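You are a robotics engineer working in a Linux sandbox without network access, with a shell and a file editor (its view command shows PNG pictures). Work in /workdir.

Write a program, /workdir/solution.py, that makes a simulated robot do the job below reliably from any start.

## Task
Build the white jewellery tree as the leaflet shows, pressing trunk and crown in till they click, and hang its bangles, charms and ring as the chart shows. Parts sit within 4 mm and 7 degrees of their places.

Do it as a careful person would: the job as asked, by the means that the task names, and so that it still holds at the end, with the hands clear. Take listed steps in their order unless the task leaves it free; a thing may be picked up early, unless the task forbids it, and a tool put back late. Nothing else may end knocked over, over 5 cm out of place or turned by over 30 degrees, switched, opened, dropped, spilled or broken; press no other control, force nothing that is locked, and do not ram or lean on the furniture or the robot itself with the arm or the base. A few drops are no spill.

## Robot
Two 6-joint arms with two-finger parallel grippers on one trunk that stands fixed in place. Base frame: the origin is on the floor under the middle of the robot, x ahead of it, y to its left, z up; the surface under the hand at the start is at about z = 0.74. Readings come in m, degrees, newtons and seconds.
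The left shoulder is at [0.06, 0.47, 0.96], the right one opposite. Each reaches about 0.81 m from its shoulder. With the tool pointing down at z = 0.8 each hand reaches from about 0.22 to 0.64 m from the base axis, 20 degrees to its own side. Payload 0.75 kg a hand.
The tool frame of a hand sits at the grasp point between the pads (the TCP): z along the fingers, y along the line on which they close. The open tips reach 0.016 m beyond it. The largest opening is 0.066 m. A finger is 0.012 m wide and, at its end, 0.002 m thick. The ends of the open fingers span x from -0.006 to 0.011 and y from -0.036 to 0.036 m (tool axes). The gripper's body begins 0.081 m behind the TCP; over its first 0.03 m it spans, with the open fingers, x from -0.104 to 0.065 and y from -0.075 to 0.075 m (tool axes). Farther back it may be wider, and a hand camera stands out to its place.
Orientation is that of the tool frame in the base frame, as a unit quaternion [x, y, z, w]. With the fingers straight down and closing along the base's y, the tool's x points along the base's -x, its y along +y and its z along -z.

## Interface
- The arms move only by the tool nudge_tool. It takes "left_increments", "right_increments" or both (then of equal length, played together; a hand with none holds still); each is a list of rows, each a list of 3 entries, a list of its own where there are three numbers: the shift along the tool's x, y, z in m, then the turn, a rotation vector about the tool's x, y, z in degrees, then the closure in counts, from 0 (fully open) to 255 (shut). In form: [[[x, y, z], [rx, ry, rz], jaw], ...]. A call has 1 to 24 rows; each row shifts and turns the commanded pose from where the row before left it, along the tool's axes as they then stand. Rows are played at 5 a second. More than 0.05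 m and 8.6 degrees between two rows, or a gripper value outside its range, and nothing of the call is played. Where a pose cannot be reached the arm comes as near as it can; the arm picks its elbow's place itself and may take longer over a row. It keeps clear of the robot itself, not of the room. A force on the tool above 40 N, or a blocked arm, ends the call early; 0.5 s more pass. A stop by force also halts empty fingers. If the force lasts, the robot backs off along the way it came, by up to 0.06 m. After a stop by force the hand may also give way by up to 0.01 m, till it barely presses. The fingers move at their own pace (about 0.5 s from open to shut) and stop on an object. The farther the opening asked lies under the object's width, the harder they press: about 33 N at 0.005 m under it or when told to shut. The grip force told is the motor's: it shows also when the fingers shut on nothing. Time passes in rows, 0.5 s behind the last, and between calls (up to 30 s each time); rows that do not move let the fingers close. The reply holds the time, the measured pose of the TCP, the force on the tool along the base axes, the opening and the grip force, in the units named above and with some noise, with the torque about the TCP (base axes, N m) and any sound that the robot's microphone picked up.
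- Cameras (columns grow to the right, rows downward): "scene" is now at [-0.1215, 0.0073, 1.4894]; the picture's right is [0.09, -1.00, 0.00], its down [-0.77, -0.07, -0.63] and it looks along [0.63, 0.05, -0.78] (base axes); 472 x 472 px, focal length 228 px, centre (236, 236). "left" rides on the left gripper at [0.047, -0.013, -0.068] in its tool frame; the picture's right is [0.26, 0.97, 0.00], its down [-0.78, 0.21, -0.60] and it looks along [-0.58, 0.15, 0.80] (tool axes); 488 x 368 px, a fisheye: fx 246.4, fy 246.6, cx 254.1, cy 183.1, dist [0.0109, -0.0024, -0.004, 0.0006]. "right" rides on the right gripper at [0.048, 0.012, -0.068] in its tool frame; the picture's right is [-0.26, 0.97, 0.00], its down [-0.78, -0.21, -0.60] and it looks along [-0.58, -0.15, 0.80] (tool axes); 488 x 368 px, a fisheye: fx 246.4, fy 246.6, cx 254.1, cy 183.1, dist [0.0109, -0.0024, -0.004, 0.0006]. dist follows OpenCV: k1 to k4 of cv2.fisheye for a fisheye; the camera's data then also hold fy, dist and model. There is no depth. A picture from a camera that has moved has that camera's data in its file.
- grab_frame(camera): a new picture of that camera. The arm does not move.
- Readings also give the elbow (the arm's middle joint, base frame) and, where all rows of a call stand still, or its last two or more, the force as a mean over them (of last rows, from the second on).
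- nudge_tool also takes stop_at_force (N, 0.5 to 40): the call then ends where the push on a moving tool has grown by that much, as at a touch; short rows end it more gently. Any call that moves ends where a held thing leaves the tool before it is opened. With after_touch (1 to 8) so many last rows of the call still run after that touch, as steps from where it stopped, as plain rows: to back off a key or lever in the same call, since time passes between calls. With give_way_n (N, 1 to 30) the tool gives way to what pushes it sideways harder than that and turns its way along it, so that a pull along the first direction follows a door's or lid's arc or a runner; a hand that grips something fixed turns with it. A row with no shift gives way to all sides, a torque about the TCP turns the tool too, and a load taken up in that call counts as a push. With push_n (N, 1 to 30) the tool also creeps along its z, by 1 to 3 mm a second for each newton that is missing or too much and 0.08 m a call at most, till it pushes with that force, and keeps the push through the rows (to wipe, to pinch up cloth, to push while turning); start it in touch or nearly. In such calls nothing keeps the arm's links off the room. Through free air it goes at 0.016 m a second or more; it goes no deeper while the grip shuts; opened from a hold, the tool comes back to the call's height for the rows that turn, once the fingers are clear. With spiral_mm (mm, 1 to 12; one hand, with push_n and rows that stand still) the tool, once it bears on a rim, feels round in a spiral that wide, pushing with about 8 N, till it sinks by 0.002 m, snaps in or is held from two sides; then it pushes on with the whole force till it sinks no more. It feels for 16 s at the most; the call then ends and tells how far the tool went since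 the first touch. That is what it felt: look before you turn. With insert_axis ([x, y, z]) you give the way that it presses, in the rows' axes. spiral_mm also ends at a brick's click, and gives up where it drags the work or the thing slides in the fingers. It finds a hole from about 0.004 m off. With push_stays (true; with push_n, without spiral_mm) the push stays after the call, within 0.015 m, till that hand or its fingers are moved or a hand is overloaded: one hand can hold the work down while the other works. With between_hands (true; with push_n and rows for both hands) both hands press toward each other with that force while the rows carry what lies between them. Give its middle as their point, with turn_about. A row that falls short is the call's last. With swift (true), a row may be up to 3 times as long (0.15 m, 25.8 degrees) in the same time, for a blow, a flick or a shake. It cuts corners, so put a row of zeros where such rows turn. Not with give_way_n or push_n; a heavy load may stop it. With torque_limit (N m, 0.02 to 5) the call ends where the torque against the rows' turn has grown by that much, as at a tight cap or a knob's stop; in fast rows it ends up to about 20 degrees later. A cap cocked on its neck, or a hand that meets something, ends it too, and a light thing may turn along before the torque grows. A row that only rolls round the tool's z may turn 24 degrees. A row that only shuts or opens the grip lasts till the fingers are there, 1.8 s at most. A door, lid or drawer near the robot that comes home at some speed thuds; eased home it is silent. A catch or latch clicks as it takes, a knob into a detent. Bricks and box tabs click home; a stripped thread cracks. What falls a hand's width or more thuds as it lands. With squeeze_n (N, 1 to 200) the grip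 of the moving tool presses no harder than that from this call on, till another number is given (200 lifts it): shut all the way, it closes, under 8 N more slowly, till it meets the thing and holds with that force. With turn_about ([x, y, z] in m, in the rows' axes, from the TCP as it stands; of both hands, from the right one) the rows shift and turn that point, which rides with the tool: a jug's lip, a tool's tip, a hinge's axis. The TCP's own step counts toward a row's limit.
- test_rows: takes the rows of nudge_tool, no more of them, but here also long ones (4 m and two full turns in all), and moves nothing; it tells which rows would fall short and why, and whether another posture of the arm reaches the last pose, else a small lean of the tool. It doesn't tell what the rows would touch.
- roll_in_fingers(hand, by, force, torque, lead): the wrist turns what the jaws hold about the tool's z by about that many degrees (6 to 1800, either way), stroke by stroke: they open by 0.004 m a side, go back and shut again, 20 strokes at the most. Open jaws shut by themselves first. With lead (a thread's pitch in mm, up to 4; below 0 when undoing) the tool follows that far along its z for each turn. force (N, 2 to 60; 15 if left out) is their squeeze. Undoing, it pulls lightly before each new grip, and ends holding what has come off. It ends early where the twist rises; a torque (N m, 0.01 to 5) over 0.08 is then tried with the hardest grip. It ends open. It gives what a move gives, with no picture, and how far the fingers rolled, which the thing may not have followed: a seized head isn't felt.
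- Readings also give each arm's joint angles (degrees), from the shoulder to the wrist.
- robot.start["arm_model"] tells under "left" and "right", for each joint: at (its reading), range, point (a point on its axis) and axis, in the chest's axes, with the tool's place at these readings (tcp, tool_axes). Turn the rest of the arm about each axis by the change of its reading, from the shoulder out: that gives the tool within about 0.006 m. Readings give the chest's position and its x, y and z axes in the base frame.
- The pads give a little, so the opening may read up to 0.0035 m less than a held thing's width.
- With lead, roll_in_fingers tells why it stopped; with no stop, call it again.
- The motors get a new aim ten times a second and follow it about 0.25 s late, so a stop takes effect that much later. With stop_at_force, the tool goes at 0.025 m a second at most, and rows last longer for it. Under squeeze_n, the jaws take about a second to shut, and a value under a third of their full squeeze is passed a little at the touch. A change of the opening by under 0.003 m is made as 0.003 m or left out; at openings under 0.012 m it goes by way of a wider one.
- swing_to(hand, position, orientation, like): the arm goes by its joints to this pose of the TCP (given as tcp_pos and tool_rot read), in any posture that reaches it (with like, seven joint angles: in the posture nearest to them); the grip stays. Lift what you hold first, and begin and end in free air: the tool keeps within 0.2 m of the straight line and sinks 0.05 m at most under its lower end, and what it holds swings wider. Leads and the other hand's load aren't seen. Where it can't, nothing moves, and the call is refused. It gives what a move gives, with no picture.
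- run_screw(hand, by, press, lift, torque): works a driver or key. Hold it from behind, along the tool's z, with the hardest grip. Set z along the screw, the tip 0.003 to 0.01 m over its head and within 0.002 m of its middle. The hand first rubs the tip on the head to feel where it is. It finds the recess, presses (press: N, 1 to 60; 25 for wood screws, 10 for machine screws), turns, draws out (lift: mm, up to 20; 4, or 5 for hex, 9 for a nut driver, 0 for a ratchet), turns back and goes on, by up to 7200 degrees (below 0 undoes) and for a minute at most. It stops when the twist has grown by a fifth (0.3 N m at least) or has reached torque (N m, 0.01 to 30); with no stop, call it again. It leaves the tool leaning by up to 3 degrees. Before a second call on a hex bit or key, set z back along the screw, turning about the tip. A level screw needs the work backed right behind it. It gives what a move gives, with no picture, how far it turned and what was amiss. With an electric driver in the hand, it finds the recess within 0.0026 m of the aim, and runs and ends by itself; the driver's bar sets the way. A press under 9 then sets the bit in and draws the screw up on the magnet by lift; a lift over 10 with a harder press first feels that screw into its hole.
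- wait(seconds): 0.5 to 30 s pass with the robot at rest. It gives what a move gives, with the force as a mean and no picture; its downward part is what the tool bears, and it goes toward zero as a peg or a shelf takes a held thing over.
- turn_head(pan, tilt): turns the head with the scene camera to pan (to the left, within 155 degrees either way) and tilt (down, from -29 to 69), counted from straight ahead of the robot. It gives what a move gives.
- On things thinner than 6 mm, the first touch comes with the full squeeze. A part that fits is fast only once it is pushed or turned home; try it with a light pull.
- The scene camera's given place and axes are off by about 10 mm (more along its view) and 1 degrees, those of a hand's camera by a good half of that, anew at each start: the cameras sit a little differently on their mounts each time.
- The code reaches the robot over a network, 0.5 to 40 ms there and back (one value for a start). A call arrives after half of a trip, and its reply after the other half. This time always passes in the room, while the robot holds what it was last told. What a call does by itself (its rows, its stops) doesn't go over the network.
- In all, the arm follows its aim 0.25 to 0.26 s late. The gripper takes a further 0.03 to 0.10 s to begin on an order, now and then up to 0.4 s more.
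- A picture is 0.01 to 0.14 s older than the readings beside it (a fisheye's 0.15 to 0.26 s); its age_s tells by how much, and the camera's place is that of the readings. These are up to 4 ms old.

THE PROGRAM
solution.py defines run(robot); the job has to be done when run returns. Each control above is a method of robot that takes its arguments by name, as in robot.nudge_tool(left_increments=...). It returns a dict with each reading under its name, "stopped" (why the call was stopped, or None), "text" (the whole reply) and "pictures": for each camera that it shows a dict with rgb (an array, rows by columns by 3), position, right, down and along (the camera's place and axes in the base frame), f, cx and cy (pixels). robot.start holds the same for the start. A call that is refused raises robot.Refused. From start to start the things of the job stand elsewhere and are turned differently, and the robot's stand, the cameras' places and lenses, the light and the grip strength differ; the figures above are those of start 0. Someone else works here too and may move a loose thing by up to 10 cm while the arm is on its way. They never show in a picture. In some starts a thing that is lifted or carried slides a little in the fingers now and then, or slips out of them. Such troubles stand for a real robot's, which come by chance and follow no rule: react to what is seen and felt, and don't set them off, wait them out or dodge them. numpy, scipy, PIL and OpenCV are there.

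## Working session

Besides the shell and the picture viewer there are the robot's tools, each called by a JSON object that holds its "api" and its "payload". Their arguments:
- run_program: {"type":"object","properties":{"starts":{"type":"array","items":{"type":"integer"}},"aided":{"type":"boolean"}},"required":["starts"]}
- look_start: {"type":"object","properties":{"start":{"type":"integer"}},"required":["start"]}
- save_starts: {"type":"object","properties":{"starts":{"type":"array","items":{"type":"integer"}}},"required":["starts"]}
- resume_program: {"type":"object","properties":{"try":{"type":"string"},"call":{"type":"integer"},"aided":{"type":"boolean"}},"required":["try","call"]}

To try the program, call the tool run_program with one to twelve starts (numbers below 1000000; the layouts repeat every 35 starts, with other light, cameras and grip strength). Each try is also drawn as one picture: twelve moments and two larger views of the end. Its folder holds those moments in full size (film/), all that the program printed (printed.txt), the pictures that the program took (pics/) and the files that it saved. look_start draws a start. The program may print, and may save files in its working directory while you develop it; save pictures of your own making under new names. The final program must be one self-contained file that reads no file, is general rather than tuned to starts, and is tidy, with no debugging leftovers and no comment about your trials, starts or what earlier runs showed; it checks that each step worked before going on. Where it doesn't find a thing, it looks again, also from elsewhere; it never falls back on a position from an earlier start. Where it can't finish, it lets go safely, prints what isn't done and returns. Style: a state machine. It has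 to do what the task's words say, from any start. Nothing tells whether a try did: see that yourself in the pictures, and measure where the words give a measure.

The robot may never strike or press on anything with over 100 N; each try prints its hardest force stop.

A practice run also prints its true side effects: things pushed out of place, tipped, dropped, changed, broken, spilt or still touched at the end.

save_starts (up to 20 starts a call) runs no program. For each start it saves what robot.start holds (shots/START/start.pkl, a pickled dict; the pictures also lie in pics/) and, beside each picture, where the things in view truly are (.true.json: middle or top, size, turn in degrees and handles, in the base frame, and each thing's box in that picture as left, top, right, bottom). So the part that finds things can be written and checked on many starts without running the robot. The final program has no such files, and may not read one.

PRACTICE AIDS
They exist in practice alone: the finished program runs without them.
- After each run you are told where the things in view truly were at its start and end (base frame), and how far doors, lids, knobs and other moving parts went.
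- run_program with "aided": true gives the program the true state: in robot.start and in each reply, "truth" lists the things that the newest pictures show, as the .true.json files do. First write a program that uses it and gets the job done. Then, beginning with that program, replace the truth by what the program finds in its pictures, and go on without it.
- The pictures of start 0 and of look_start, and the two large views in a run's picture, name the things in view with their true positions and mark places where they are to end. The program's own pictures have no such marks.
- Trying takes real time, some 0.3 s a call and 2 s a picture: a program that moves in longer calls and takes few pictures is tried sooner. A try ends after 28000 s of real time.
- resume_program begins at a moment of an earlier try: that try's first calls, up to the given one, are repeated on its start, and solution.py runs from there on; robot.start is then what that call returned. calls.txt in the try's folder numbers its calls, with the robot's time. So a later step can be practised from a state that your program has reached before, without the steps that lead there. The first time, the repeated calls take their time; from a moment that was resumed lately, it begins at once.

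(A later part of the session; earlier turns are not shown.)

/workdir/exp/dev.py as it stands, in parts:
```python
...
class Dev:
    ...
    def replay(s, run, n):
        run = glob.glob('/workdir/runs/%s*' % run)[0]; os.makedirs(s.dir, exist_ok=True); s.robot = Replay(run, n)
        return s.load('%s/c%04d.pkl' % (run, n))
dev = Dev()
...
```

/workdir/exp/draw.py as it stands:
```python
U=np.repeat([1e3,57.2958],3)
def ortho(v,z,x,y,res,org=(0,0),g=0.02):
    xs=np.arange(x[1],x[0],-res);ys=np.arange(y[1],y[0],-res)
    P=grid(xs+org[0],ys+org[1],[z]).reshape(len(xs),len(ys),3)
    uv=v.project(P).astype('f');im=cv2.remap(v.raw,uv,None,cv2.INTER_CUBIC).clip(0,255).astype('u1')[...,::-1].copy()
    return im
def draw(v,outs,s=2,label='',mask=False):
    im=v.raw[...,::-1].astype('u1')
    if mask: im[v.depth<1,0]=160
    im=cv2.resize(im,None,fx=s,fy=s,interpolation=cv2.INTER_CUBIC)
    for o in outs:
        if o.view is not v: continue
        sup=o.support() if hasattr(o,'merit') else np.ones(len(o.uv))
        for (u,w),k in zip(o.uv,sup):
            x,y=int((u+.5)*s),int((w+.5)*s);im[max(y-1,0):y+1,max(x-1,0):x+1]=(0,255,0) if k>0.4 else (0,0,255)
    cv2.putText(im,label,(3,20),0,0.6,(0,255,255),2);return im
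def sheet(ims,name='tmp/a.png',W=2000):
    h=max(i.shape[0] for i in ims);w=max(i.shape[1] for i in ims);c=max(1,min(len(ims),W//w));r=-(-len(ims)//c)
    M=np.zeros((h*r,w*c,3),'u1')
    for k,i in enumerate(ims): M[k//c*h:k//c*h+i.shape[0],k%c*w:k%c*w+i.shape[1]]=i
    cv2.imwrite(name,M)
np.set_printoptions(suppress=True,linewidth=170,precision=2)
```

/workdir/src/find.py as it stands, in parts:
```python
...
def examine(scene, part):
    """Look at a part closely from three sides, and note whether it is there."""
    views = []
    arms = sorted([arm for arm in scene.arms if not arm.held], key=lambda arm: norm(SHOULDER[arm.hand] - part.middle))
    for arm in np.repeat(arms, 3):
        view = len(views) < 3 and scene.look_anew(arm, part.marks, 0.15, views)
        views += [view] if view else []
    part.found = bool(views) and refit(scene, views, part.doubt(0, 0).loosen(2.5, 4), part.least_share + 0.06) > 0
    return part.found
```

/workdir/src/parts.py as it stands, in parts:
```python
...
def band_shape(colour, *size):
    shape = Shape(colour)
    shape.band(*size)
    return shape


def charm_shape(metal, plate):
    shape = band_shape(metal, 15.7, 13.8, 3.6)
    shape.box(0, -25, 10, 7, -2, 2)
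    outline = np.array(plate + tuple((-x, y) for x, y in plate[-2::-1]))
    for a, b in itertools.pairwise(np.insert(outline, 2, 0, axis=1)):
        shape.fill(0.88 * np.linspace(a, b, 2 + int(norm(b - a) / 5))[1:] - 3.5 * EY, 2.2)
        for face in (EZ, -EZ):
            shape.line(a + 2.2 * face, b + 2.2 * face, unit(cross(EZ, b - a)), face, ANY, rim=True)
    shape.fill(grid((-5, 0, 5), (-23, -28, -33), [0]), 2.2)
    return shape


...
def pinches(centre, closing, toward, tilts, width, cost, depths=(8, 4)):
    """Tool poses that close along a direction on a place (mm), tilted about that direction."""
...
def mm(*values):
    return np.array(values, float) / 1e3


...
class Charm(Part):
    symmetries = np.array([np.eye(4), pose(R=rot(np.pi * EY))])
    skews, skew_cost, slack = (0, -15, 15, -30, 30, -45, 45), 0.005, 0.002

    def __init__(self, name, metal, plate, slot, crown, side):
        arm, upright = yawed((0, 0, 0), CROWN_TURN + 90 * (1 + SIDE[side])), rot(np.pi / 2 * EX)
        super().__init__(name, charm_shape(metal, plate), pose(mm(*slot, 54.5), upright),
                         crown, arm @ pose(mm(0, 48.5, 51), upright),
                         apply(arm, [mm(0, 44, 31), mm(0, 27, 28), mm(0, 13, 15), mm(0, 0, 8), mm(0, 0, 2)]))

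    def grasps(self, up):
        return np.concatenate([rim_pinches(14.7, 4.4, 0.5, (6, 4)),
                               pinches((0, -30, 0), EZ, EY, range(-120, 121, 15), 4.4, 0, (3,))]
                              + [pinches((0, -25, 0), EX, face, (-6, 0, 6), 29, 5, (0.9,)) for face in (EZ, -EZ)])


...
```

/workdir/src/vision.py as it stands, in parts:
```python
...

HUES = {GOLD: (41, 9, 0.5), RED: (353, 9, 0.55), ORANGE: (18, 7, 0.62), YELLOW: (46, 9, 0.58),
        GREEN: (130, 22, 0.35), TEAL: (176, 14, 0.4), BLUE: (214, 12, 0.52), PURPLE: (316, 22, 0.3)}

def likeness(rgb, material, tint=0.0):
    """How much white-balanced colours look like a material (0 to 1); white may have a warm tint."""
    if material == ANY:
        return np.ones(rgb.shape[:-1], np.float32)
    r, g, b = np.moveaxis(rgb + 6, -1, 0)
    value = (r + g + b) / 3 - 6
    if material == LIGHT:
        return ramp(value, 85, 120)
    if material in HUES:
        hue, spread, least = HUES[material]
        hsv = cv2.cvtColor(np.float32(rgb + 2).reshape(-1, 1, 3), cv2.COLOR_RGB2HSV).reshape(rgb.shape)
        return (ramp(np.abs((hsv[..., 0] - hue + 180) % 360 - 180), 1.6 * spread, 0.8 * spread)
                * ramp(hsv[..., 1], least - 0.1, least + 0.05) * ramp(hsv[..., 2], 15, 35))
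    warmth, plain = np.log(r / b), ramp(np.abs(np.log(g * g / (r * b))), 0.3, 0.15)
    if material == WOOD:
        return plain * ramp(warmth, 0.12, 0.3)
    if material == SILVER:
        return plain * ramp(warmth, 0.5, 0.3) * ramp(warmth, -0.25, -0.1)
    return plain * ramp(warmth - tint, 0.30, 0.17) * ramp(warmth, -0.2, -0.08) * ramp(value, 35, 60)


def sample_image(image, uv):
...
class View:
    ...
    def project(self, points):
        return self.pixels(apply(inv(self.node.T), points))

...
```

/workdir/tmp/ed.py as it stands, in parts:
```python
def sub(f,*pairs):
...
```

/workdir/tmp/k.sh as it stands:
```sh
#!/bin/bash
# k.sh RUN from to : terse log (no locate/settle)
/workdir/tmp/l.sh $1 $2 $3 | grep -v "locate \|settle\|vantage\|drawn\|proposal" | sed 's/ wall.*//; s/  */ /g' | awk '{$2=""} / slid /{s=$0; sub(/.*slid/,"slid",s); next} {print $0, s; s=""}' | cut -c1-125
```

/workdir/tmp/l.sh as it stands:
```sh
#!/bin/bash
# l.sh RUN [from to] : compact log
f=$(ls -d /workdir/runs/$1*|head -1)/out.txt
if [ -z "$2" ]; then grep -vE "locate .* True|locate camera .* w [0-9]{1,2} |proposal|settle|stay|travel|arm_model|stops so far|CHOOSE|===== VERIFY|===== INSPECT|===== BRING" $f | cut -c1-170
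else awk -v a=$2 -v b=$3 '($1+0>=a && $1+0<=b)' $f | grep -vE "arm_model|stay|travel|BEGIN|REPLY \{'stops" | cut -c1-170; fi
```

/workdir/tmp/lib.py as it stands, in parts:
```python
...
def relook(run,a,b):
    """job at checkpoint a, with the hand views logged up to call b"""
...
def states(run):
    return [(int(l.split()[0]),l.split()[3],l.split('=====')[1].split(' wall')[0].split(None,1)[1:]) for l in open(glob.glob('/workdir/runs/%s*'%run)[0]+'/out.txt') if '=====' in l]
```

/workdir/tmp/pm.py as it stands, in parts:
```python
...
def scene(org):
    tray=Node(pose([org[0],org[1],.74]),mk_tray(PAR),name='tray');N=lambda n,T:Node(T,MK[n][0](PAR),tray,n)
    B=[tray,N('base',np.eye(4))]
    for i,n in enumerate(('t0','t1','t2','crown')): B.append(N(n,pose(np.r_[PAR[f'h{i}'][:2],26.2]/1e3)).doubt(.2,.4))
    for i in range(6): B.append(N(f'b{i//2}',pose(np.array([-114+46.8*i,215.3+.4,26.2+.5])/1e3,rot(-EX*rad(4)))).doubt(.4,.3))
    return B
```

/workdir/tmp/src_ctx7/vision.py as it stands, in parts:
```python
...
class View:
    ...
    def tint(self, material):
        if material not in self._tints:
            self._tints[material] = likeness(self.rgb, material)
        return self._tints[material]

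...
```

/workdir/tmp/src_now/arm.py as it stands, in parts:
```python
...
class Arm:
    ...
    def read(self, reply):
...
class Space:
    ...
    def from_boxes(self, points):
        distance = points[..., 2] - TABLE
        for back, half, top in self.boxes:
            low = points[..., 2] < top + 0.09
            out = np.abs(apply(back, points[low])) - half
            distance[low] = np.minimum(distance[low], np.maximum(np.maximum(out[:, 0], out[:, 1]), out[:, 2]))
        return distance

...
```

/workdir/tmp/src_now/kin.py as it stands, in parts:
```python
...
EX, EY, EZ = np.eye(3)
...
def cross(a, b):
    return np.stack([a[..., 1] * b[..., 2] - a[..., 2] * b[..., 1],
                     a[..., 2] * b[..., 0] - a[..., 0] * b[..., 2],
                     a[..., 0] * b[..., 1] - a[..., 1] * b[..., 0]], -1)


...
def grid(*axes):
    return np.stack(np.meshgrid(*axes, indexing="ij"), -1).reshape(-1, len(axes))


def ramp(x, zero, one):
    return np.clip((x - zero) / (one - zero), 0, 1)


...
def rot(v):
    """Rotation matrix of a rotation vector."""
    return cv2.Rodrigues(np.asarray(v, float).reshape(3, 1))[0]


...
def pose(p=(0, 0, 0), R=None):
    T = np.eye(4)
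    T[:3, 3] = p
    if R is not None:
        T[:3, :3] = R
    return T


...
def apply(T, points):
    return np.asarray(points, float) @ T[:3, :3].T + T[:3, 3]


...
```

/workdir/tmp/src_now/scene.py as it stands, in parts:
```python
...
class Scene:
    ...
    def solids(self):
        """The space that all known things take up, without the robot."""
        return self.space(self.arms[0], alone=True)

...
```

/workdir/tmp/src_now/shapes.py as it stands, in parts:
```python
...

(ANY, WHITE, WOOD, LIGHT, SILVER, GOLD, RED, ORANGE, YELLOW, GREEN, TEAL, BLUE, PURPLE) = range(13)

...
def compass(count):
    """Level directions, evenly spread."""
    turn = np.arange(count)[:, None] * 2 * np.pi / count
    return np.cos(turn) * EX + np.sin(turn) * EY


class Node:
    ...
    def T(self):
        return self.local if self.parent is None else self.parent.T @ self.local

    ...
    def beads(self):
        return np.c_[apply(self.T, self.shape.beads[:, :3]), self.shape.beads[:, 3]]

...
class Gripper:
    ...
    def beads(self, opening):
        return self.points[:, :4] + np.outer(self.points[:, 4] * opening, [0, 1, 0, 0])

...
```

```bash
cd /workdir && cat src/arm.py
```

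```text
# ------------------------------------------------------------------ an arm

class Setback(Exception):
    """A step has not worked; the state machine decides how to go on."""


LEVERS = np.array([0.65, 0.65, 0.45, 0.15, 0.2, 0.08])
PARKED = rad([-6, -20, 95, 0, 80, 0])
URGE, STRAIGHT_WRIST = rad([0.04, 0.15, 0.15]), rad(6)
STIFFNESS = np.array([250, 190, 420, 60, 60, 20])


def friction_lead(q, heading=0):
    """How far the aims of the three big joints have to lead them: they sag and drag the more, the more they bear."""
    fore = q[1] + q[2]
    reach = np.sin(q[1] + UPPER_LEAN), np.sin(fore), np.sin(fore) * np.cos(q[4]) + np.cos(fore) * np.sin(q[4]) * np.cos(q[3])
    load = np.array([[0, 0, 0], [0.52, 0.36, 0.12], [0, 0.75, 0.25]]) @ reach
    sag, drag = load * [0, 1.81, 0.49] + [0, 0.13, 0], np.abs(load) * [0, 1.12, 0.27] + [0.15, 0.38, 0.3]
    return rad(np.r_[heading * drag - sag, 0, 0, 0])


class Arm:
    """Drives one arm, and learns from its camera where the tool truly is.

    The errors are those of the arm's stand (6), of its joint readings (6), of the tool
    in the present posture (6) and of the camera's mount (6), kept by a Kalman filter.
    """

    PLAY = slice(12, 18)
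    SPREAD = np.r_[mm(15, 15, 3), rad([0.4, 0.4, 0.6]), rad([1, 1, 1, 2.5, 2, 2.5]),
                   mm(0.5, 0.5, 0.5), rad([0.15] * 3), mm(0.3, 0.5, 0.3), rad([0.2] * 3)]

    def __init__(self, robot, hand):
        self.robot, self.hand, self.gripper = robot, hand, Gripper(hand)
        self.errors, self.cov = np.zeros(24), np.diag(self.SPREAD ** 2)
        self.mount, self.field, self.whites = MOUNT[hand], None, [np.ones(3)] * 3
        self.tool, self.other, self.held, self.jaw = Node(np.eye(4)), None, None, 0
        self.q = read_joints(hand, robot.start)
        self.aim, self.heading, self.urge, self.way_out = self.q.copy(), np.zeros(3), np.zeros(3), []
        self.heard_click = self.heard_fall = False
        self.read(robot.start)

    @property
    def balance(self):
        return np.median(self.whites, 0)

    # What the readings mean

    def read(self, reply):
        q = read_joints(self.hand, reply)
        fade = np.ones(24)
        fade[self.PLAY] = 0.98 * math.exp(-norm(q - self.q) / 0.8)
        self.errors *= fade
        self.cov = self.cov * np.outer(fade, fade) + np.diag((1 - fade ** 2) * self.SPREAD ** 2)
        self.q, self.reply, self.opening = q, reply, reply[self.hand + "_opening"]
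        self.tool.local = self.tool_at(q)

    def _stand(self, errors):
        return pose(SHOULDER[self.hand]) @ untwist(errors) @ pose(-SHOULDER[self.hand])

    def tool_at(self, q, errors=None):
        errors = self.errors if errors is None else errors
        return self._stand(errors) @ forward(self.hand, q + errors[6:12]) @ untwist(errors[self.PLAY])

    def camera(self, errors=None):
        errors = self.errors if errors is None else errors
        return self.tool_at(self.q, errors) @ untwist(errors[18:]) @ self.mount

    def camera_slopes(self):
        back = inv(self.camera())
        return np.array([twist(back @ self.camera(self.errors + step)) / 1e-5 for step in 1e-5 * np.eye(24)]).T

    def camera_node(self):
        node, slopes = Node(self.camera()), self.camera_slopes()
        node.cov = slopes @ self.cov @ slopes.T
        return node

    def learn(self, seen):
        """Take in the camera pose that a picture has shown, fitted with camera_node as its prior."""
        for _ in range(2):
            slopes = self.camera_slopes()
            expected = slopes @ self.cov @ slopes.T
            gain = self.cov @ slopes.T @ np.linalg.inv(expected)
            self.errors += gain @ twist(inv(self.camera()) @ seen.T)
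        values, vectors = np.linalg.eigh(self.cov - gain @ (expected - seen.cov) @ gain.T)
        self.cov = vectors * np.maximum(values, 1e-9) @ vectors.T
        self.tool.local = self.tool_at(self.q)

    def solve(self, T):
        """Joint readings of both postures for true tool poses, and their room to the limits."""
        q, room = postures(self.hand, inv(self._stand(self.errors)) @ T @ inv(untwist(self.errors[self.PLAY])))
        return q - self.errors[6:12], room

    def follow(self, poses, like=None):
        """The joint path through tool poses, keeping the present posture or a given one."""
        path = [self.q if like is None else like]
        for choices in self.solve(np.array(poses))[0]:
            choices = path[-1] + (choices - path[-1] + np.pi) % (2 * np.pi) - np.pi
            path.append(choices[norm(choices - path[-1], axis=1).argmin()])
        return path[1:]

    def links(self, q):
        """Beads that fill the forearm and the wrist."""
        elbow, wrist, _, T = chain(self.hand, q + self.errors[6:12])
        centres = np.stack([elbow + s * (wrist - elbow) for s in np.linspace(0, 1, 8)]
                           + [wrist + 0.035 * T[..., :3, 2]], -2)
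        return np.concatenate([apply(self._stand(self.errors), centres), np.full(centres.shape[:-1] + (1,), 0.055)], -1)

    def beads(self, q=None):
        q, hand = self.q if q is None else q, self.gripper.beads(self.opening)
        return np.vstack([np.c_[apply(self.tool_at(q), hand[:, :3]), hand[:, 3] + 0.002], self.links(q)])

    # Moving

    def call(self, control, **arguments):
        try:
            reply = control(**arguments)
        except self.robot.Refused as refusal:
            raise Setback(f"a move of the {self.hand} arm was refused: {refusal}") from None
        self.read(reply)
        self.other.read(reply)
        sounds = str(reply.get("heard"))
        self.heard_click |= "snap" in sounds or "click" in sounds
        if "thud" in sounds:
            self.heard_fall = True
            self.ease()
            raise Setback("something has fallen")
        return reply

    def nudge(self, rows):
        return self.call(self.robot.nudge_tool, **{self.hand + "_increments": rows})

    def still(self, count):
        return [[[0, 0, 0], [0, 0, 0], self.jaw]] * count

    def swing(self, aim):
        T = forward(self.hand, aim)
        reply = self.call(self.robot.swing_to, hand=self.hand, position=T[:3, 3].tolist(),
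                          orientation=Rotation.from_matrix(T[:3, :3]).as_quat().tolist(),
                          like=np.insert(deg(aim), 2, 0).tolist())
        self.aim = np.array(aim)
        return reply

    def ease(self):
        """Command the pose at which the arm stays where it is without pressing."""
        self.heading = np.zeros(3)
        self.swing(self.q + friction_lead(self.q))

    def rest(self, rows=1):
        """Take the lead off the joints, so that the arm neither presses nor creeps."""
        self.heading = np.zeros(3)
        self.play([self.q + friction_lead(self.q)], rows)

    def play(self, aims, rest=0):
        """Command joint aims in turn: by rows, but by swings where the wrist passes through straight."""
        rows, skipped = [], 0
        for k, aim in enumerate(aims):
            if abs(aim[4]) < STRAIGHT_WRIST and skipped < 3 and np.abs(aim - self.aim).max() < rad(18) and k < len(aims) - 1:
                skipped += 1
            elif skipped or aim[4] * self.aim[4] < 0:
                self._send(rows)
                self._check(self.swing(aim))
                rows, skipped = [], 0
            else:
                distance, angle = gap(forward(self.hand, self.aim), forward(self.hand, aim))
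                poses = forward(self.hand, np.linspace(self.aim, aim, 2 + int(max(distance / 0.046, angle / 8))))
                steps = [twist(inv(A) @ B) for A, B in itertools.pairwise(poses)]
                rows += [[step[:3].tolist(), deg(step[3:]).tolist(), self.jaw] for step in steps]
                self.aim = np.array(aim)
        self._send(rows + self.still(rest))
        distance, angle = gap(forward(self.hand, self.aim), forward(self.hand, self.q))
        if distance > 0.1 or angle > 12 or abs(self.aim[3] - self.q[3]) > rad(90):
            self.ease()
            raise Setback(f"the {self.hand} arm has not followed its path")

    def _send(self, rows):
        for first in range(0, len(rows), 24):
            self._check(self.nudge(rows[first:first + 24]))

    def _check(self, reply):
        if reply["stopped"] or "out of reach" in reply["text"]:
            self.ease()
            raise Setback(reply["stopped"] or f"the {self.hand} arm has fallen short")

    def travel(self, path, pace=0.035, stay=False):
        """Go through joint waypoints, leading each big joint by what its friction takes.

        An arm that is to stay gives up that lead at the end, for it would creep on.
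        """
        aims, last, turned = [], self.q, self.q[:3]
        for a, b in itertools.pairwise([self.q] + list(path)):
            distance, angle = np.sum([gap(*pair) for pair in itertools.pairwise(self.tool_at(np.linspace(a, b, 5)))], 0)
            count = 1 + int(max(distance / pace, angle / 7.5, deg(np.abs(b - a).max()) / 12))
            for q in np.linspace(a, b, count + 1)[1:]:
                moved = np.abs(q[:3] - turned) > rad(0.1)
                heading = np.where(moved, np.sign(q[:3] - turned), self.heading)
                if heading[1] != self.heading[1] and not stay:
                    aims.append(last + friction_lead(last, 0.7 * heading))
                aims.append(q + friction_lead(q, heading))
                self.heading, turned, last = heading, np.where(moved, q[:3], turned), q
        self.urge, self.heading = np.zeros(3), self.heading * (not stay)
        self.play(aims + [aims[-1], last + friction_lead(last)] * stay, rest=1 + stay)
        dev.note("stay" if stay else "travel", self.hand, deg(q), deg(self.q - q), heading, deg(aims[-1] - q)[:3], "miss %.1f" % (1e3 * gap(self.tool_at(last), self.tool.T)[0]))
        self._expect(gap(self.tool_at(last), self.tool.T)[0] < (0.02 if stay else 0.01))

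    def _expect(self, arrived):
        if not arrived:
            self.rest()
            raise Setback(f"the {self.hand} arm is held up")

    def _miss(self, target, point):
        T = self.tool.T
        return np.r_[apply(target, point) - apply(T, point), 0.035 * rotvec(target[:3, :3] @ T[:3, :3].T)]

    def correct(self, target, point, stir=0, firm=False):
        """One small step that brings a point of the tool's frame to where a target pose puts it.

        The shoulder and elbow are rough when they turn back, so the wrist stands in where it can;
        a firm step is made from the shoulder. Stirring, the point also goes once round a small level circle.
        """
        miss, J = self._miss(target, point), jacobian(self.hand, self.q + self.errors[6:12])
        J = np.vstack([J[:3] + cross(J[3:].T, self.tool.T[:3, :3] @ point).T, 0.035 * J[3:]])
        options = []
        for shoulder, elbow in itertools.product((0, 1)[firm:], (0, 1)):
            A = J * [1, shoulder, elbow, 1, 1, 1]
            step = np.linalg.solve(A.T @ A + 5e-5 * np.eye(6), A.T @ miss)
            reversals = np.sum((np.sign(step[1:3]) != self.heading[1:]) * [shoulder, elbow])
            options.append((norm(A @ step - miss) + 5e-4 * reversals + 1e-4 * (shoulder + elbow), step))
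        step = min(options, key=lambda option: option[0])[1]
        before, lead, driven = self.q, (self.aim - self.q) * [1, 1, 1, 0.6, 0.6, 0.6], np.abs(step[:3]) > rad(0.02)
        usual = friction_lead(self.q, np.sign(step[:3]))
        for j in np.flatnonzero(driven):
            if np.sign(step[j]) != self.heading[j]:
                self.heading[j], self.urge[j] = np.sign(step[j]), 0
                lead[j] += 0.85 * (usual[j] - lead[j])
            else:
                lead[j] = usual[j] + self.heading[j] * self.urge[j] * URGE[j]
        A = J * [1, 0, 0, 1, 1, 1] * np.c_[[1, 1, 0.5, 1, 1, 1]]
        circle = stir * compass(6)[:6 * bool(stir)] @ np.linalg.solve(A.T @ A + 3e-3 * np.eye(6), A[:3].T).T
        self.play(self.q + step + lead + np.vstack([circle, np.zeros(6)]), rest=1)
        progress = (self.q - before)[:3] * self.heading / (np.abs(step[:3]) + 1e-9)
        self.urge = np.clip(self.urge + driven * ((progress < 0.3) - 3 * (progress > 0.7)), 0, 8)
        dev.note("settle", self.hand, miss * 1e3, "step", deg(step[:3]), "got", deg(self.q - before)[:3], "lead", deg(self.aim - self.q), self.urge)

    def settle(self, target, within=0.001, point=None, tries=5):
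        """Correct until a point that rides with the tool is where the target pose puts it."""
        point = np.zeros(3) if point is None else apply(inv(self.tool.T), point)
        for _ in range(tries):
            if norm(self._miss(target, point).reshape(2, 3), axis=1).max() < within:
                break
            self.correct(target, point)
        self._expect(norm(self._miss(target, point)[:3]) < within + 0.004)

    def glide(self, target, within=None, point=None, pace=0.012):
        """Move the tool in a straight line; with a tolerance, settle there."""
        start = self.tool.T
        count = 1 + int(gap(start, target)[0] / pace)
        self.travel(self.follow([blend(start, target, (k + 1) / count) for k in range(count)]), 1.2 * pace)
        if within:
            self.settle(target, within, point)

    def withdraw(self):
        """Go through the tool poses that lead from close quarters back into free air."""
        while self.way_out:
            self.glide(self.way_out.pop(0), pace=0.007)
            if not self.way_out:
                self.rest()

    def push(self, target, force):
        """Aim at a tool pose, with each joint wound up by its share of a force."""
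        q = self.follow([target])[0]
        lead = jacobian(self.hand, q)[:3].T @ force / STIFFNESS
        self.heading = np.sign(q - self.q)[:3]
        share = np.clip((q - self.q)[:3] / rad(0.3), -1, 1)
        share[1] = self.heading[1] = 1
        self.play([q + lead + friction_lead(q, share)], rest=1)

    def set_jaws(self, opening, rest=3):
        self.jaw = int(np.clip(round(255 * (1 - opening / FULL_OPENING)), 0, 255))
        if rest:
            self.nudge(self.still(rest))


# --------------------------------------------------------------- free space

class Space:
    """What one arm has to keep clear of: beads, boxes and the table. A load is to stay ahead of the brink."""

    FAR = 0.03

    def __init__(self, arm, beads, boxes, load=None, brink=-np.inf):
        self.arm, self.beads, self.boxes, self.brink = arm, beads, boxes, brink
        self.load = np.zeros((0, 4)) if load is None else load
        groups = [beads[beads[:, 3] < 0.005], beads[(beads[:, 3] >= 0.005) & (beads[:, 3] < 0.02)],
                  beads[beads[:, 3] >= 0.02]]
        self.trees = [(cKDTree(group[:, :3]), np.r_[group[:, 3], 0]) for group in groups if len(group)]

    def from_boxes(self, points):
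        distance = points[..., 2] - TABLE
        for back, half, top in self.boxes:
            low = points[..., 2] < top + 0.09
            out = np.abs(apply(back, points[low])) - half
            distance[low] = np.minimum(distance[low], np.maximum(np.maximum(out[:, 0], out[:, 1]), out[:, 2]))
        return distance

    def from_solids(self, points, within=0.0):
        distance = self.from_boxes(points)
        for tree, sizes in self.trees:
            nearest, index = tree.query(points, distance_upper_bound=within + sizes.max() + self.FAR)
            distance = np.minimum(distance, nearest - sizes[index])
        return distance

    def around(self, points, radii):
        """The least room around each set of beads."""
        return (self.from_solids(points, np.max(radii)) - radii).min(-1)

    def hand_room(self, tools, opening):
        """The room around the gripper at each of some tool poses."""
        room, hand = [], self.arm.gripper.beads(opening)
        for T in np.array_split(tools, 1 + len(tools) // 200):
            least = (self.from_boxes(apply_each(T, hand[:, :3])) - hand[:, 3]).min(1)
            local = np.float32(self.beads[:, :3]) @ np.float32(T[:, :3, :3]) - np.float32(T[:, None, :3, 3] @ T[:, :3, :3])
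            out = np.abs(local - np.float32([-0.023, 0, -0.075])) - np.float32([0.093, 0.078, 0.094])
            i, k = np.nonzero(np.maximum(np.maximum(out[..., 0], out[..., 1]), out[..., 2]) < self.beads[:, 3] + self.FAR)
            np.minimum.at(least, i, self.arm.gripper.distance(local[i, k], opening) - self.beads[k, 3])
            room.append(least)
        return np.minimum(np.concatenate(room), self.FAR)

    def room(self, q, opening=None):
        """The room around the arm, the gripper and its load in each of some postures."""
        if not len(q):
            return np.zeros(0)
        tools, links = self.arm.tool_at(q), self.arm.links(q)
        room = np.minimum(self.hand_room(tools, self.arm.opening if opening is None else opening),
                          self.around(links[..., :3], links[..., 3]))
        if len(self.load):
            room = np.minimum(room, self.around(apply_each(tools, self.load[:, :3]), self.load[:, 3]))
        return room

    def blocks(self, eye, points):
        """Which points cannot be seen from the eye."""
        rays, centres = points - eye, self.beads[:, :3] - eye
        ahead = centres @ unit(rays).T
        along = np.clip(ahead, 0, norm(rays, axis=1) - 0.014)
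        hit = along * (2 * ahead - along) > np.c_[dot(centres, centres) - (self.beads[:, 3] + 0.003) ** 2]
        return hit.any(0) | (self.from_boxes(eye + np.linspace(0.1, 0.95, 18)[:, None, None] * rays) < 0).any(0)

    def way_clear(self, q):
        """Small steps from a posture out to where there is ample room."""
        way, room = [q], self.room(q[None])[0]
        while room < 0.026 and len(way) < 15:
            steps = np.clip(way[-1] + 0.01 * unit(random.normal(size=(60, 6))) / LEVERS, JOINT_LOW, JOINT_HIGH)
            rooms = self.room(steps)
            if rooms.max() < room + 0.0003:
                break
            way, room = way + [steps[rooms.argmax()]], rooms.max()
        return way

    def carried(self, q):
        """Where the load is in each of some postures."""
        return apply_each(self.arm.tool_at(q), np.vstack([self.load[::8, :3], PINCH])).mean(1)

    def tauten(self, path, advance):
        """Make a path of joint waypoints shorter and lower, as far as it stays free."""
        def toil(stops):
            q = np.vstack([np.linspace(a, b, 6) for a, b in itertools.pairwise(stops)])
            return norm(np.diff(q, axis=0) * LEVERS, axis=1) @ (self.carried(q[1:])[:, 2] - TABLE)

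        stops, path = [q for a, b in itertools.pairwise(path) for q in np.linspace(a, b, 4)[1:]], path[:1]
        while stops:
            skip = next(k for k in reversed(range(len(stops))) if not k or advance(path[-1], stops[k]) is stops[k])
            path, stops = path + [stops[skip]], stops[skip + 1:]
        for k in random.integers(1, len(path) - 1, 30) if len(path) > 2 and len(self.load) else ():
            a, old, b = path[k - 1:k + 2]
            slack = a + random.uniform() * (b - a) - old
            new = np.clip(old + slack * random.uniform(-0.2, 0.7, 6), JOINT_LOW, JOINT_HIGH)
            if toil([a, new, b]) < 0.98 * toil([a, old, b]) and advance(a, new) is new and advance(new, b) is b:
                path[k] = new
        return path[1:]

    def route(self, goal):
        """Joint waypoints to a goal, found by two random trees; None where there is no way."""
        ends, margin = np.array([self.arm.q, goal]), 0.025
        end_room, brink = np.maximum(self.room(ends), 0), min(self.brink, self.carried(ends)[:, 0].min() - 0.015)

        def advance(a, b):
            """The farthest free posture on the line from a to b."""
            line = np.linspace(a, b, 2 + int(norm((b - a) * LEVERS) / 0.012))
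            for chunk in np.array_split(line[1:], 1 + len(line) // 24):
                near_ends = end_room - 0.002 + 8 * margin * norm((chunk[:, None] - ends) * LEVERS, axis=2)
                safe = self.carried(chunk)[:, 0] > brink + 20 * (margin - 0.025)
                for q, free in zip(chunk, safe & (self.room(chunk) > np.minimum(margin, near_ends.min(1)))):
                    if not free:
                        return a
                    a = q
            return b

        if advance(ends[0], goal) is goal:
            return [goal]
        trees = [[self.way_clear(q)] for q in ends]
        for k in range(600):
            margin, ways = np.interp(k, (100, 500), (0.025, 0.007)), [None, None]
            detour = rad(random.normal([-8, -25, 8, 0, 0, 0], [20, 18, 25, 30, 35, 35])) * random.uniform(0.3, 1.6)
            target = np.clip(ends[0] + random.uniform(-0.1, 1.1) * (ends[1] - ends[0]) + detour, JOINT_LOW, JOINT_HIGH)
            for side in (k % 2, 1 - k % 2):
                way = trees[side][norm((np.array([way[-1] for way in trees[side]]) - target) * LEVERS, axis=1).argmin()]
                target = advance(way[-1], target)
                ways[side] = way + [target]
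                if target is not way[-1]:
                    trees[side].append(ways[side])
            if ways[0][-1] is ways[1][-1]:
                return self.tauten(ways[0] + ways[1][-2::-1], advance)
        return None
```

```bash
cd /workdir && cat tmp/w5.py | head -50; cat tmp/s2.py; cat tmp/ed.py; cat exp/dev.py | head -120; cat mk.py
```

```text
exec(open('tmp/lib.py').read())
np.set_printoptions(suppress=True,precision=2,linewidth=200);dev.out=open('tmp/h.txt','w');dev.show=lambda *a:0;ims=[]
for run in ('024_start43','024_start52','024_start55'):
  S=states(run)
  for name in('heart charm','square charm'):
    k=[i for i,s in enumerate(S) if s[1]=='INSPECT' and s[2]==[name]][0]
    job,views=relook(run,S[k][0],S[k+1][0]);p=job.part;p.local=dev.replay(run,S[k+1][0]).part.local
    v=[v for v in views if not v.arm.held][0];o=Outline(v,p,[p]).find_edges(3);m=o.material!=ANY
    rows=p.shape.samples[o.index];outer=dot(rows[:,:3],rows[:,6:9])>0
    off=o.offset[np.arange(len(m)),(o.merit*np.exp(-o.offset**2/6)).argmax(1)]*o.distance/246*1e3
    hsv=cv2.cvtColor(sample_image(v.rgb,o.uv-1.5*o.normal)[m][None],cv2.COLOR_RGB2HSV)[0];P=lambda x:np.percentile(x,[15,50,85])
    print(name[:2],'sup %.2f %.2f'%(o.support()[m].mean(),o.support()[~m].mean()),'out',P(off[m&outer]),'in',P(off[m&~outer]),'plate',P(off[~m]),'hue',P(hsv[:,0]).round(),'sat',P(hsv[:,1]))
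    c=v.project(p.middle);im=cv2.resize(cv2.getRectSubPix(v.raw[...,::-1].copy(),(110,110),tuple(c)),None,fx=3,fy=3,interpolation=cv2.INTER_CUBIC)
    for u in o.uv: cv2.circle(im,tuple(np.int32(np.rint((u-c+55)*3-.5))),0,(0,0,255),-1)
    ims.append(im)
cv2.imwrite('tmp/a.png',np.vstack([np.hstack(ims[::2]),np.hstack(ims[1::2])]))
exec(open('tmp/lib.py').read())
# s2.py RUN a b name : offline survey with details for one part
np.set_printoptions(suppress=True,precision=2,linewidth=200)
dev.show=lambda *a:0;run,a,b,name=sys.argv[1:5];notes=[];dev.note=lambda *a:notes.append(a)
job,views=relook(run,int(a),int(b));scan=lambda *a:views;notes.clear()
try: job.survey()
except Setback as e: print(e)
for m,n in itertools.pairwise(notes):
    if n[0]=='proposal' and n[1]==name or n[0]=='FOUND': print(*n,m[2] if n[0]=='proposal' else '')
def sub(f,*pairs):
    p='/workdir/src/%s.py'%f;s=open(p).read()
    for a,b in zip(pairs[::2],pairs[1::2]):
        if isinstance(a,tuple):
            i=s.index(a[0]);j=s.index(a[1],i+1) if a[1] else len(s);s=s[:i]+b+s[j:]
        else:
            assert s.count(a)==1,(f,a,s.count(a));s=s.replace(a,b)
    open(p,'w').write(s)


# ================= development harness (never part of the final program)
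import os, pickle, sys, time, traceback, types, glob
class Pick(pickle.Pickler):
    def persistent_id(s, o):
        if isinstance(o, (type, types.FunctionType)) and globals().get(o.__name__) is o: return ('g', o.__name__)
        if isinstance(o, (Tap, Replay)): return ('robot',)
        if isinstance(o, np.ndarray) and id(o) in dev.files: return ('pic', dev.files[id(o)][0])
    def reducer_override(s, o):
        if isinstance(o, View):
            d = {k: v for k, v in o.__dict__.items() if k not in ('rgb', '_oriented', 'depth', 'clear') and not k.startswith('_')}
            d['depth'] = cv2.imencode('.png', np.uint16(np.clip(o.depth, 0, 9) * 1000))[1]
            d['clear'] = cv2.imencode('.png', o.clear)[1]
            return (new_view, (), d, None, None, set_view)
        return NotImplemented
def new_view(): return View.__new__(View)
def set_view(v, d):
    v.__dict__.update(d); v.depth = np.float32(cv2.imdecode(d['depth'], -1)) / 1000; v.clear = cv2.imdecode(d['clear'], -1)
    v.set_balance(v.balance)
class Unpick(pickle.Unpickler):
    def persistent_load(s, p):
        if p[0] == 'g': return globals()[p[1]]
        if p[0] == 'robot': return dev.robot
        f = p[1] if os.path.exists(p[1]) else sorted(glob.glob('/workdir/runs/*/' + os.path.basename(p[1])))[0]
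        a = np.load(f); dev.keep(a, p[1]); return a
class Tap:
    def __init__(s, robot): s.r = robot; s.start = robot.start; s.Refused = robot.Refused
    def __getattr__(s, name):
        if name.startswith('__'): raise AttributeError(name)
        def call(**a):
            dev.n += 1
            try: rep = getattr(s.r, name)(**a)
            except s.Refused as e:
                dev.record(name, a, str(e)); dev.note('REFUSED', name, str(e)[:200]); raise
            dev.record(name, a, rep)
            return rep
        return call
class Replay:
    class Refused(Exception): pass
    class End(BaseException): pass
    def __init__(s, run, n=0):
        s.f = open(run + '/log.pkl', 'rb'); s.n = n; s.start = Unpick(s.f).load()['rep']
    def __getattr__(s, name):
        if name.startswith('__'): raise AttributeError(name)
        def call(**a):
            while True:
                try: e = Unpick(s.f).load()
                except EOFError: raise s.End('end of log')
                if e['n'] > s.n and (e['name'] == name or name == 'grab_frame' or e['name'] == 'grab_frame'): break
            if e['name'] != name or a.get('camera') != e['args'].get('camera'): raise s.End('diverged at %d: %s for %s' % (e['n'], e['name'], name))
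            s.n = dev.n = e['n']
            if isinstance(e['rep'], str): raise s.Refused(e['rep'])
            dev.heed(e['rep']); return e['rep']
        return call
class Dev:
    def __init__(s): s.n = 0; s.files = {}; s.out = sys.stdout; s.log = None; s.robot = None; s.clock = 0; s.truth = {}; s.dir = '/workdir/tmp/dev/'; s.t0 = time.time(); s.stop = None; s.shown = []
    def keep(s, a, f):
        import weakref
        k = id(a); s.files[k] = (f, weakref.ref(a, lambda _: s.files.pop(k, None)))
    def heed(s, rep):
        s.clock = rep.get('clock', s.clock)
        if rep.get('truth'): s.things = rep['truth']
        for t in rep.get('truth') or []: s.truth[t['name']] = t
        extra = {k: v for k, v in rep.items() if v and not k.startswith(('left', 'right', 'chest', 'head', 'text', 'pic', 'truth', 'clock', 'taken'))}
        if extra: s.note('REPLY', str(extra)[:300])
    def record(s, name, a, rep):
        if not isinstance(rep, str):
            for c, p in rep.get('pictures', {}).items():
                f = '%s_%04d_%s.npy' % (s.tag, s.n, c); p['rgb'] = np.array(p['rgb'], np.uint8); np.save(f, p['rgb']); s.keep(p['rgb'], f)
            s.heed(rep); rep = {k: ({c: dict(p) for c, p in v.items()} if k == 'pictures' else v) for k, v in rep.items()}
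        Pick(s.log).dump(dict(n=s.n, name=name, args=a, rep=rep)); s.log.flush()
    def note(s, *a): print('%4d %6.1f' % (s.n, s.clock), *a, file=s.out, flush=True)
    def show(s, views, outs, label=''):
        f = s.dir + 'v%04d_%s.jpg' % (s.n, label.replace(' ', '_')[:30]); s.shown.append(f)
        cv2.imwrite(f, np.hstack([draw(v, outs, 2, '%d %s' % (s.n, label))[:736] if v.dist is not None else draw(v, outs, 2, label)[104:840] for v in views]))
    def checkpoint(s, job):
        if s.log:
            with open('c%04d.pkl' % s.n, 'wb') as f: Pick(f).dump((job, random.bit_generator.state, s.truth))
        if s.stop and eval(s.stop, globals(), dict(job=job, n=s.n, state=job.state.name, part=job.part.name if job.part else '')): raise Replay.End('stop')
    def cheat(s, scene):
        y = [t for t in s.truth.values() if t['name'].startswith('yellow')][0]['centre']; d = scene.tray.T[:3, 3] - [y[0] - .028, y[1] + .215, .74]
        for part in scene.parts:
            t = s.truth.get({'spur': 'ring spur', 'green ring': 'green resin ring'}.get(part.name))
            if t: part.local = yawed(t['centre'] + d - (0.0185 * EZ if part.peg else 0), t['yaw']); part.found = True; part.doubt(2, 3)
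    def load(s, path):
        job, state, s.truth = Unpick(open(path, 'rb')).load(); random.bit_generator.state = state
        s.n = int(path[-8:-4])
        for p, new in zip(job.scene.parts, kit(job.scene.foot)):
            p.home = (p.home[0] if hasattr(p, 'home') else p.support), new.seat
            if not p.homeward: new.seat = p.seat
            for k, v in new.__dict__.items():
                if k in ('shape', 'slot', 'seat', 'way', 'spine', 'dip', 'length') or not hasattr(p, k): setattr(p, k, v)
        if s.robot is not None:
            fresh = Job(s.robot)
            for old, new in zip([job, job.scene] + job.scene.arms, [fresh, fresh.scene] + fresh.scene.arms):
                for k, v in new.__dict__.items():
                    if k == 'gripper' or not hasattr(old, k): setattr(old, k, v)
        for o in job.scene.parts + [job.scene.tray, job.scene.foot] + [v.node for v in getattr(job.scene, 'views', [])]: o.__dict__.setdefault('share', 1)
        if job.__dict__.get('hold') is None: job.hold = job.part.local if job.part else None
        for arm in job.scene.arms:
            if 'balance' in arm.__dict__: arm.whites = [arm.__dict__.pop('balance')] * 200
            vs = [v for v in getattr(job.scene, 'views', []) if getattr(v, 'arm', None) is arm]
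            if getattr(arm, 'field', None) is None and vs:
                import copy; f = arm.field = copy.copy(vs[0]); f.node = Node(arm.mount); f.depth = 9 * np.float32(f.clear)
                for c in arm.gripper.pieces(FULL_OPENING)[:5]: f.cover(c)
        return job
    def replay(s, run, n):
        run = glob.glob('/workdir/runs/%s*' % run)[0]; os.makedirs(s.dir, exist_ok=True); s.robot = Replay(run, n)
        return s.load('%s/c%04d.pkl' % (run, n))
dev = Dev()
def run(robot):
    dev.out = open('out.txt', 'w'); dev.log = open('log.pkl', 'wb'); dev.dir = ''; dev.tag = 'p%08x' % np.random.default_rng().integers(1 << 32)
    dev.robot = Tap(robot); dev.stop = STOP; cv2.setNumThreads(1)
    try:
        job = dev.load(RESUME) if RESUME else None
        dev.record('start', {}, robot.start)
        job = job or Job(dev.robot)
        globals().get('experiment', Job.run)(job)
#!/usr/bin/env python3
"""mk.py final | mk.py [resume=RUN:CALL] [stop=EXPR] [exp=NAME]"""
import sys,re,glob
a=dict(x.split('=',1) for x in sys.argv[1:] if '=' in x)
src=''.join(open(f'/workdir/src/{f}.py').read() for f in open('/workdir/src/ORDER').read().split())
if 'final' in sys.argv:
    src=''.join(l for l in src.splitlines(True) if not re.match(r'\s*dev\.',l))
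    assert not re.search(r'\bdev\b',src)
else:
    res=None
    if 'resume' in a:
        r,n=a['resume'].split(':');res='%s/c%04d.pkl'%(glob.glob('/workdir/runs/%s*'%r)[0],int(n));open(res)
    src+='\n'+open('/workdir/exp/draw.py').read()+open('/workdir/exp/dev.py').read()+'RESUME=%r\nSTOP=%r\n'%(res,a.get('stop'))
    if 'exp' in a: src+=open('/workdir/exp/%s.py'%a['exp']).read()
compile(src,'solution.py','exec');open('/workdir/solution.py','w').write(src);print(len(src.splitlines()),'lines')
```

```bash
cd /workdir && export OMP_NUM_THREADS=1 OPENBLAS_NUM_THREADS=1 && cat > tmp/w6.py <<'E'
exec(open('tmp/lib.py').read())
np.set_printoptions(suppress=True,precision=2,linewidth=200);dev.out=open('tmp/h.txt','w');dev.show=lambda *a:0;ims=[]
for run in ('024_start43','024_start52','024_start55','024_start48','024_start53','024_start56'):
  S=states(run)
  for name in('heart charm','square charm'):
    k=[i for i,s in enumerate(S) if s[1]=='INSPECT' and s[2]==[name]][0]
    job,views=relook(run,S[k][0],S[k+1][0]);p=job.part;p.local=dev.replay(run,S[k+1][0]).part.local
    v=[v for v in views if not v.arm.held][0]
    uv=v.project(apply(p.T,grid(mm(-6,-3,0,3,6),mm(-22,-25,-28,-31),[0])))
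    rgb=sample_image(v.rgb,uv)
    hsv=cv2.cvtColor(rgb[None],cv2.COLOR_RGB2HSV)[0];P=lambda x:np.percentile(x,[15,50,85])
    print(run,name[:2],'hue',P(hsv[:,0]).round(),'sat',P(hsv[:,1]),'val',P(hsv[:,2]).round(),'like',P(likeness(rgb,p.shape.material)), (v.eye-p.middle)@p.T[:3,2]>0)
E
python3 tmp/w6.py
```

```text
024_start43 he hue [44. 47. 55.] sat [0.41 0.52 0.58] val [222. 233. 239.] like [0.01 0.75 1.  ] True
024_start43 sq hue [250. 252. 254.] sat [0.36 0.46 0.51] val [162. 168. 182.] like [0. 0. 0.] True
024_start52 he hue [37. 38. 38.] sat [0.68 0.69 0.7 ] val [128. 130. 132.] like [1. 1. 1.] False
024_start52 sq hue [257. 257. 258.] sat [0.64 0.65 0.67] val [149. 152. 154.] like [0. 0. 0.] False
024_start55 he hue [38. 38. 39.] sat [0.73 0.75 0.77] val [64. 66. 69.] like [1. 1. 1.] False
024_start55 sq hue [257. 257. 259.] sat [0.69 0.71 0.72] val [85. 93. 97.] like [0. 0. 0.] True
024_start48 he hue [37. 37. 38.] sat [0.68 0.69 0.7 ] val [150. 157. 165.] like [1. 1. 1.] False
024_start48 sq hue [262. 262. 262.] sat [0.55 0.58 0.61] val [162. 163. 166.] like [0. 0. 0.] False
024_start53 he hue [40. 40. 42.] sat [0.6  0.63 0.64] val [120. 151. 198.] like [1. 1. 1.] False
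024_start53 sq hue [258. 258. 258.] sat [0.64 0.65 0.65] val [119. 120. 121.] like [0. 0. 0.] False
024_start56 he hue [50. 61. 71.] sat [0.2  0.33 0.46] val [235. 238. 245.] like [0.   0.   0.26] True
024_start56 sq hue [258. 258. 258.] sat [0.67 0.67 0.68] val [140. 140. 141.] like [0. 0. 0.] False
```

```bash
cd /workdir && tmp/k.sh 023_start57 1590 1700 | cut -c1-190 | head -70
```

```text
1607  views 20 [array([0.95, 0.99, 1.07]), array([0.92, 0.99, 1.11])] 
1607  REBASE [506.76 42.07 740. -0. -0. 0.01] 
1607  REBASE [49.84 -3.15 32.59 -0.01 0.06 -2.94] 
1607  FOUND heart charm True 0.47 [ 105.02 -163.93 11.78] [0.1 0.18 0.98] 
1607  ===== FIND heart charm 
1614  ===== PICK heart charm 
1614  SETBACK PICK no hand can take the heart charm 
1614  ===== RECOVER heart charm 
1614  ===== FIND heart charm 
1622  ===== PICK heart charm 
1622  SETBACK PICK no hand can take the heart charm 
1622  ===== RECOVER heart charm 
1622  ===== CHOOSE heart charm 
1622  ===== REVIEW 
1638  REVIEW long right bough True True [-0.58 0.26 0.32 -2.93 1.77 0.91] 
1638  REVIEW long left bough True True [ 0.69 -0.11 0.08 -2.37 -0.28 -0.29] 
1638  REVIEW medium right bough True True [ 0.51 0.61 0.55 -2.67 -0.12 -0.45] 
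1638  REVIEW medium left bough True True [ 1.11 0.75 0.63 -2.15 -1.28 -0.45] 
1638  REVIEW short right bough True True [-0.03 0.63 0.3 -2.35 1.99 0.98] 
1638  REVIEW short left bough True True [-0.25 0.27 0.22 -2.18 -0.13 -0.58] 
1638  REVIEW spur True True [-0.25 -0.23 -0.08 -0.58 0.29 0. ] 
1638  REVIEW green ring True True [-0.72 -1.18 0.07 1.26 0.48 0.01] 
1638  REVIEW teal bangle True True [-1.26 0.2 -0.18 -0.53 1.42 0.02] 
1638  REVIEW purple bangle True True [ 0.64 -1.57 -0.38 3.42 4. 0.08] 
1638  REVIEW yellow bangle True True [ -0.81 -0.74 0.88 0.64 -12.98 0.07] 
1638  REVIEW red bangle True True [-0.14 0.15 0.61 -0.26 -0.8 -0.01] 
1647  REVIEW orange bangle True True [-0.65 0.14 -3.32 -0.14 1. 0.17] 
1647  REVIEW blue bangle True True [ 0.74 -0.64 0.21 -0.06 -0.57 0. ] 
1647  REVIEW square charm True True [ 0.21 -0.12 0.3 0.76 0.26 -1.22] 
1647  ===== CHOOSE 
1647  ===== FIND heart charm 
1658  ===== PICK heart charm 
1658  SETBACK PICK no hand can take the heart charm 
1658  ===== RECOVER heart charm 
1677  REBASE [506.76 42.09 740. -0. -0. 0.01] 
1677  REBASE [50.06 -3.14 32.54 0. 0.05 -2.93] 
1677  ===== FIND heart charm 
1677  end 
```

```bash
cd /workdir && export OMP_NUM_THREADS=1 OPENBLAS_NUM_THREADS=1 && python3 - <<'E'
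exec(open('tmp/ed.py').read())
sub('shapes','BLUE, PURPLE) = range(13)','BLUE, VIOLET, PURPLE) = range(14)')
sub('vision','GOLD: (41, 9, 0.5)','GOLD: (43, 11, 0.42)','BLUE: (214, 12, 0.52), ','BLUE: (214, 12, 0.52), VIOLET: (257, 15, 0.35), ',
 'return plain * ramp(warmth, 0.5, 0.3) * ramp(warmth, -0.25, -0.1)','return np.maximum(plain * ramp(warmth, 0.5, 0.3) * ramp(warmth, -0.25, -0.1), likeness(rgb, VIOLET))',
 '''(0 to 1); white may have a warm tint."""''','''(0 to 1). White may have a warm tint, silver a violet inlay."""''')
sub('parts','''    shape = band_shape(metal, 15.7, 13.8, 3.6)
''','''    """A hoop and a plate. Metal glares, so its edges may have any colour."""
    shape = band_shape(ANY, 15.7, 13.8, 3.6)
    shape.material = metal
''','''0.005, 0.002
''','''0.005, 0.002
''','''[pinches((0, -25, 0), EX, face, (-6, 0, 6), 29, 5, (0.9,)) for face in (EZ, -EZ)])''',
'''[pinches(centre, closing, face, (-6, 0, 6), width, 5, (0.9,)) for face in (EZ, -EZ)
                                 for centre, closing, width in [(-25 * EY, EX, 29)] + [(0 * EY, out, 31) for out in compass(12)[[0, 1, 5]]]
                                 + [(14.7 * out, out, 3) for out in compass(12)[:7]]])''')
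sub('find','''part.least_share + 0.06) > 0
    return part.found''','''part.least_share + 0.06) > 0
    if part.found and not (part.peg or part.parent):
        lay_flat(scene, part)
    return part.found


def lay_flat(scene, part):
    """A flat part that seems to lie nearly flat on something does so exactly."""
    up, middle = part.T[:3, 2] * np.sign(part.T[2, 2]), part.middle
    sunk = part.shape.beads[:, 2:].sum(1).max() - scene.solids().from_boxes(middle[None])[0]
    if up[2] > 0.96 and abs(sunk) < 0.0025:
        part.local = pose(middle + sunk * EZ, rot(cross(up, EZ))) @ pose(-middle) @ part.T''')
E
grep -n "def middle" -A4 src/shapes.py; for r in "023_start49 1640 1693" "023_start57 1504 1551"; do python3 tmp/s2.py $r "heart charm" | cut -c1-150; done; cat tmp/smoke.py; cat tmp/w1.py
```

```text
150:    def middle(self):
151-        return apply(self.T, self.shape.beads[:, :3].mean(0))
152-
153-    def doubt(self, mm, degrees):
154-        self.cov = np.diag(np.r_[np.ones(3) * mm / 1e3, rad(np.ones(3) * degrees)] ** 2 + 1e-12)
exec(open('tmp/lib.py').read())
dev.show=lambda *a:0;dev.out=open('tmp/h.txt','w')
run=sys.argv[1];seen={};d=glob.glob('runs/%s*'%run)[0];last={}
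for l in open(d+'/out.txt'):
    w=l.split()
    if '=====' in w: last[int(w[0])]=w[3]
for n,s in last.items(): seen.setdefault(s,[]).append(n)
for s,ns in seen.items():
    for n in sorted({ns[0],ns[len(ns)//2],ns[-1]}):
        job=dev.replay(run,n);t=time.time()
        try: r=getattr(job,job.state.name.lower())()
        except (Setback,Replay.End) as e: r=str(e)[:40]
        except Exception: r=traceback.format_exc()[-200:]
        print(s,n,r,'%.1f'%(time.time()-t),end=' | ')
    print()
import sys;A=sys.argv[1:];sys.argv=sys.argv[:1]
exec(open('tmp/p2.py').read())
np.set_printoptions(suppress=True,precision=2,linewidth=200)
for a in A:
    r,n=a.split(':');job=dev.replay(r,int(n));p=job.part
    print(a,p.name,(p.middle-job.scene.tray.T[:3,3])*1e3,p.T[:3,2],why(job.scene,p))
    P=job.planner(0.001);print('  onward',[(a.hand,d,round(P.onward(a,d).min(),1)) for a in job.scene.arms for d in (0,1)])
```

```bash
cd /workdir && export OMP_NUM_THREADS=1 OPENBLAS_NUM_THREADS=1; grep -n "lay_flat" src/*.py; grep -n "=====" runs/023_start49/out.txt | tail -12 | cut -c1-80; grep -n "=====" runs/023_start57/out.txt | sed -n '/ 14[89][0-9] \|:15/p' | cut -c1-80; python3 tmp/s2.py 023_start57 1504 1551 "heart charm" 2>&1 | tail
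```

```text
src/find.py:247:        lay_flat(scene, part)
src/find.py:251:def lay_flat(scene, part):
2203:1474 2290.3 ===== FIND heart charm wall 2870 cpu 339 mem 268
2243:1502 2358.7 ===== SURVEY heart charm wall 2933 cpu 342 mem 268
2317:1550 2464.7 ===== FIND heart charm wall 3017 cpu 350 mem 294
2328:1556 2481.7 ===== PICK heart charm wall 3029 cpu 351 mem 294
2343:1568 2499.1 ===== DRAW heart charm wall 3043 cpu 352 mem 294
2346:1570 2502.1 ===== INSPECT heart charm wall 3051 cpu 352 mem 294
2350:1571 2502.1 ===== BRING heart charm wall 3051 cpu 352 mem 294
2355:1577 2524.9 ===== HANG heart charm wall 3078 cpu 354 mem 294
2360:1579 2524.9 ===== RECOVER heart charm wall 3080 cpu 354 mem 294
2361:1581 2528.4 ===== FIND heart charm wall 3084 cpu 354 mem 294
2432:1640 2662.2 ===== SURVEY heart charm wall 3175 cpu 362 mem 294
2506:1693 2793.1 ===== RECOVER heart charm wall 3264 cpu 374 mem 294
1122: 765 1135.1 ===== INSPECT short right bough wall 1497 cpu 143 mem 248
1126: 766 1135.1 ===== BRING short right bough wall 1498 cpu 143 mem 248
2178:1504 2303.8 ===== SURVEY heart charm wall 2932 cpu 243 mem 234
2254:1551 2420.0 ===== RECOVER heart charm wall 3022 cpu 253 mem 239
2271:1562 2449.7 ===== FIND heart charm wall 3042 cpu 254 mem 239
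2272:1562 2449.7 ===== SURVEY heart charm wall 3042 cpu 254 mem 239
```

```bash
cd /workdir && export OMP_NUM_THREADS=1 OPENBLAS_NUM_THREADS=1 && cat >> tmp/s2.py <<'E'
for n in notes:
    if n[0]=='locate' and n[1]==name: print(*n[:6]);break
E
python3 tmp/s2.py 023_start57 1504 1551 "heart charm" 2>&1 | tail;python3 tmp/s2.py 023_start49 1640 1693 "heart charm" 2>&1 | tail
```

```text
locate heart charm blur 1.0 share 0.45 w 121 True  [ 1.12 -1.1  -0.66 -2.35  2.34 -0.19]
locate heart charm blur 0.9 share 0.38 w 100 True  [ 1.26 -5.76 -0.3  -1.63 -0.58 -0.01]
```

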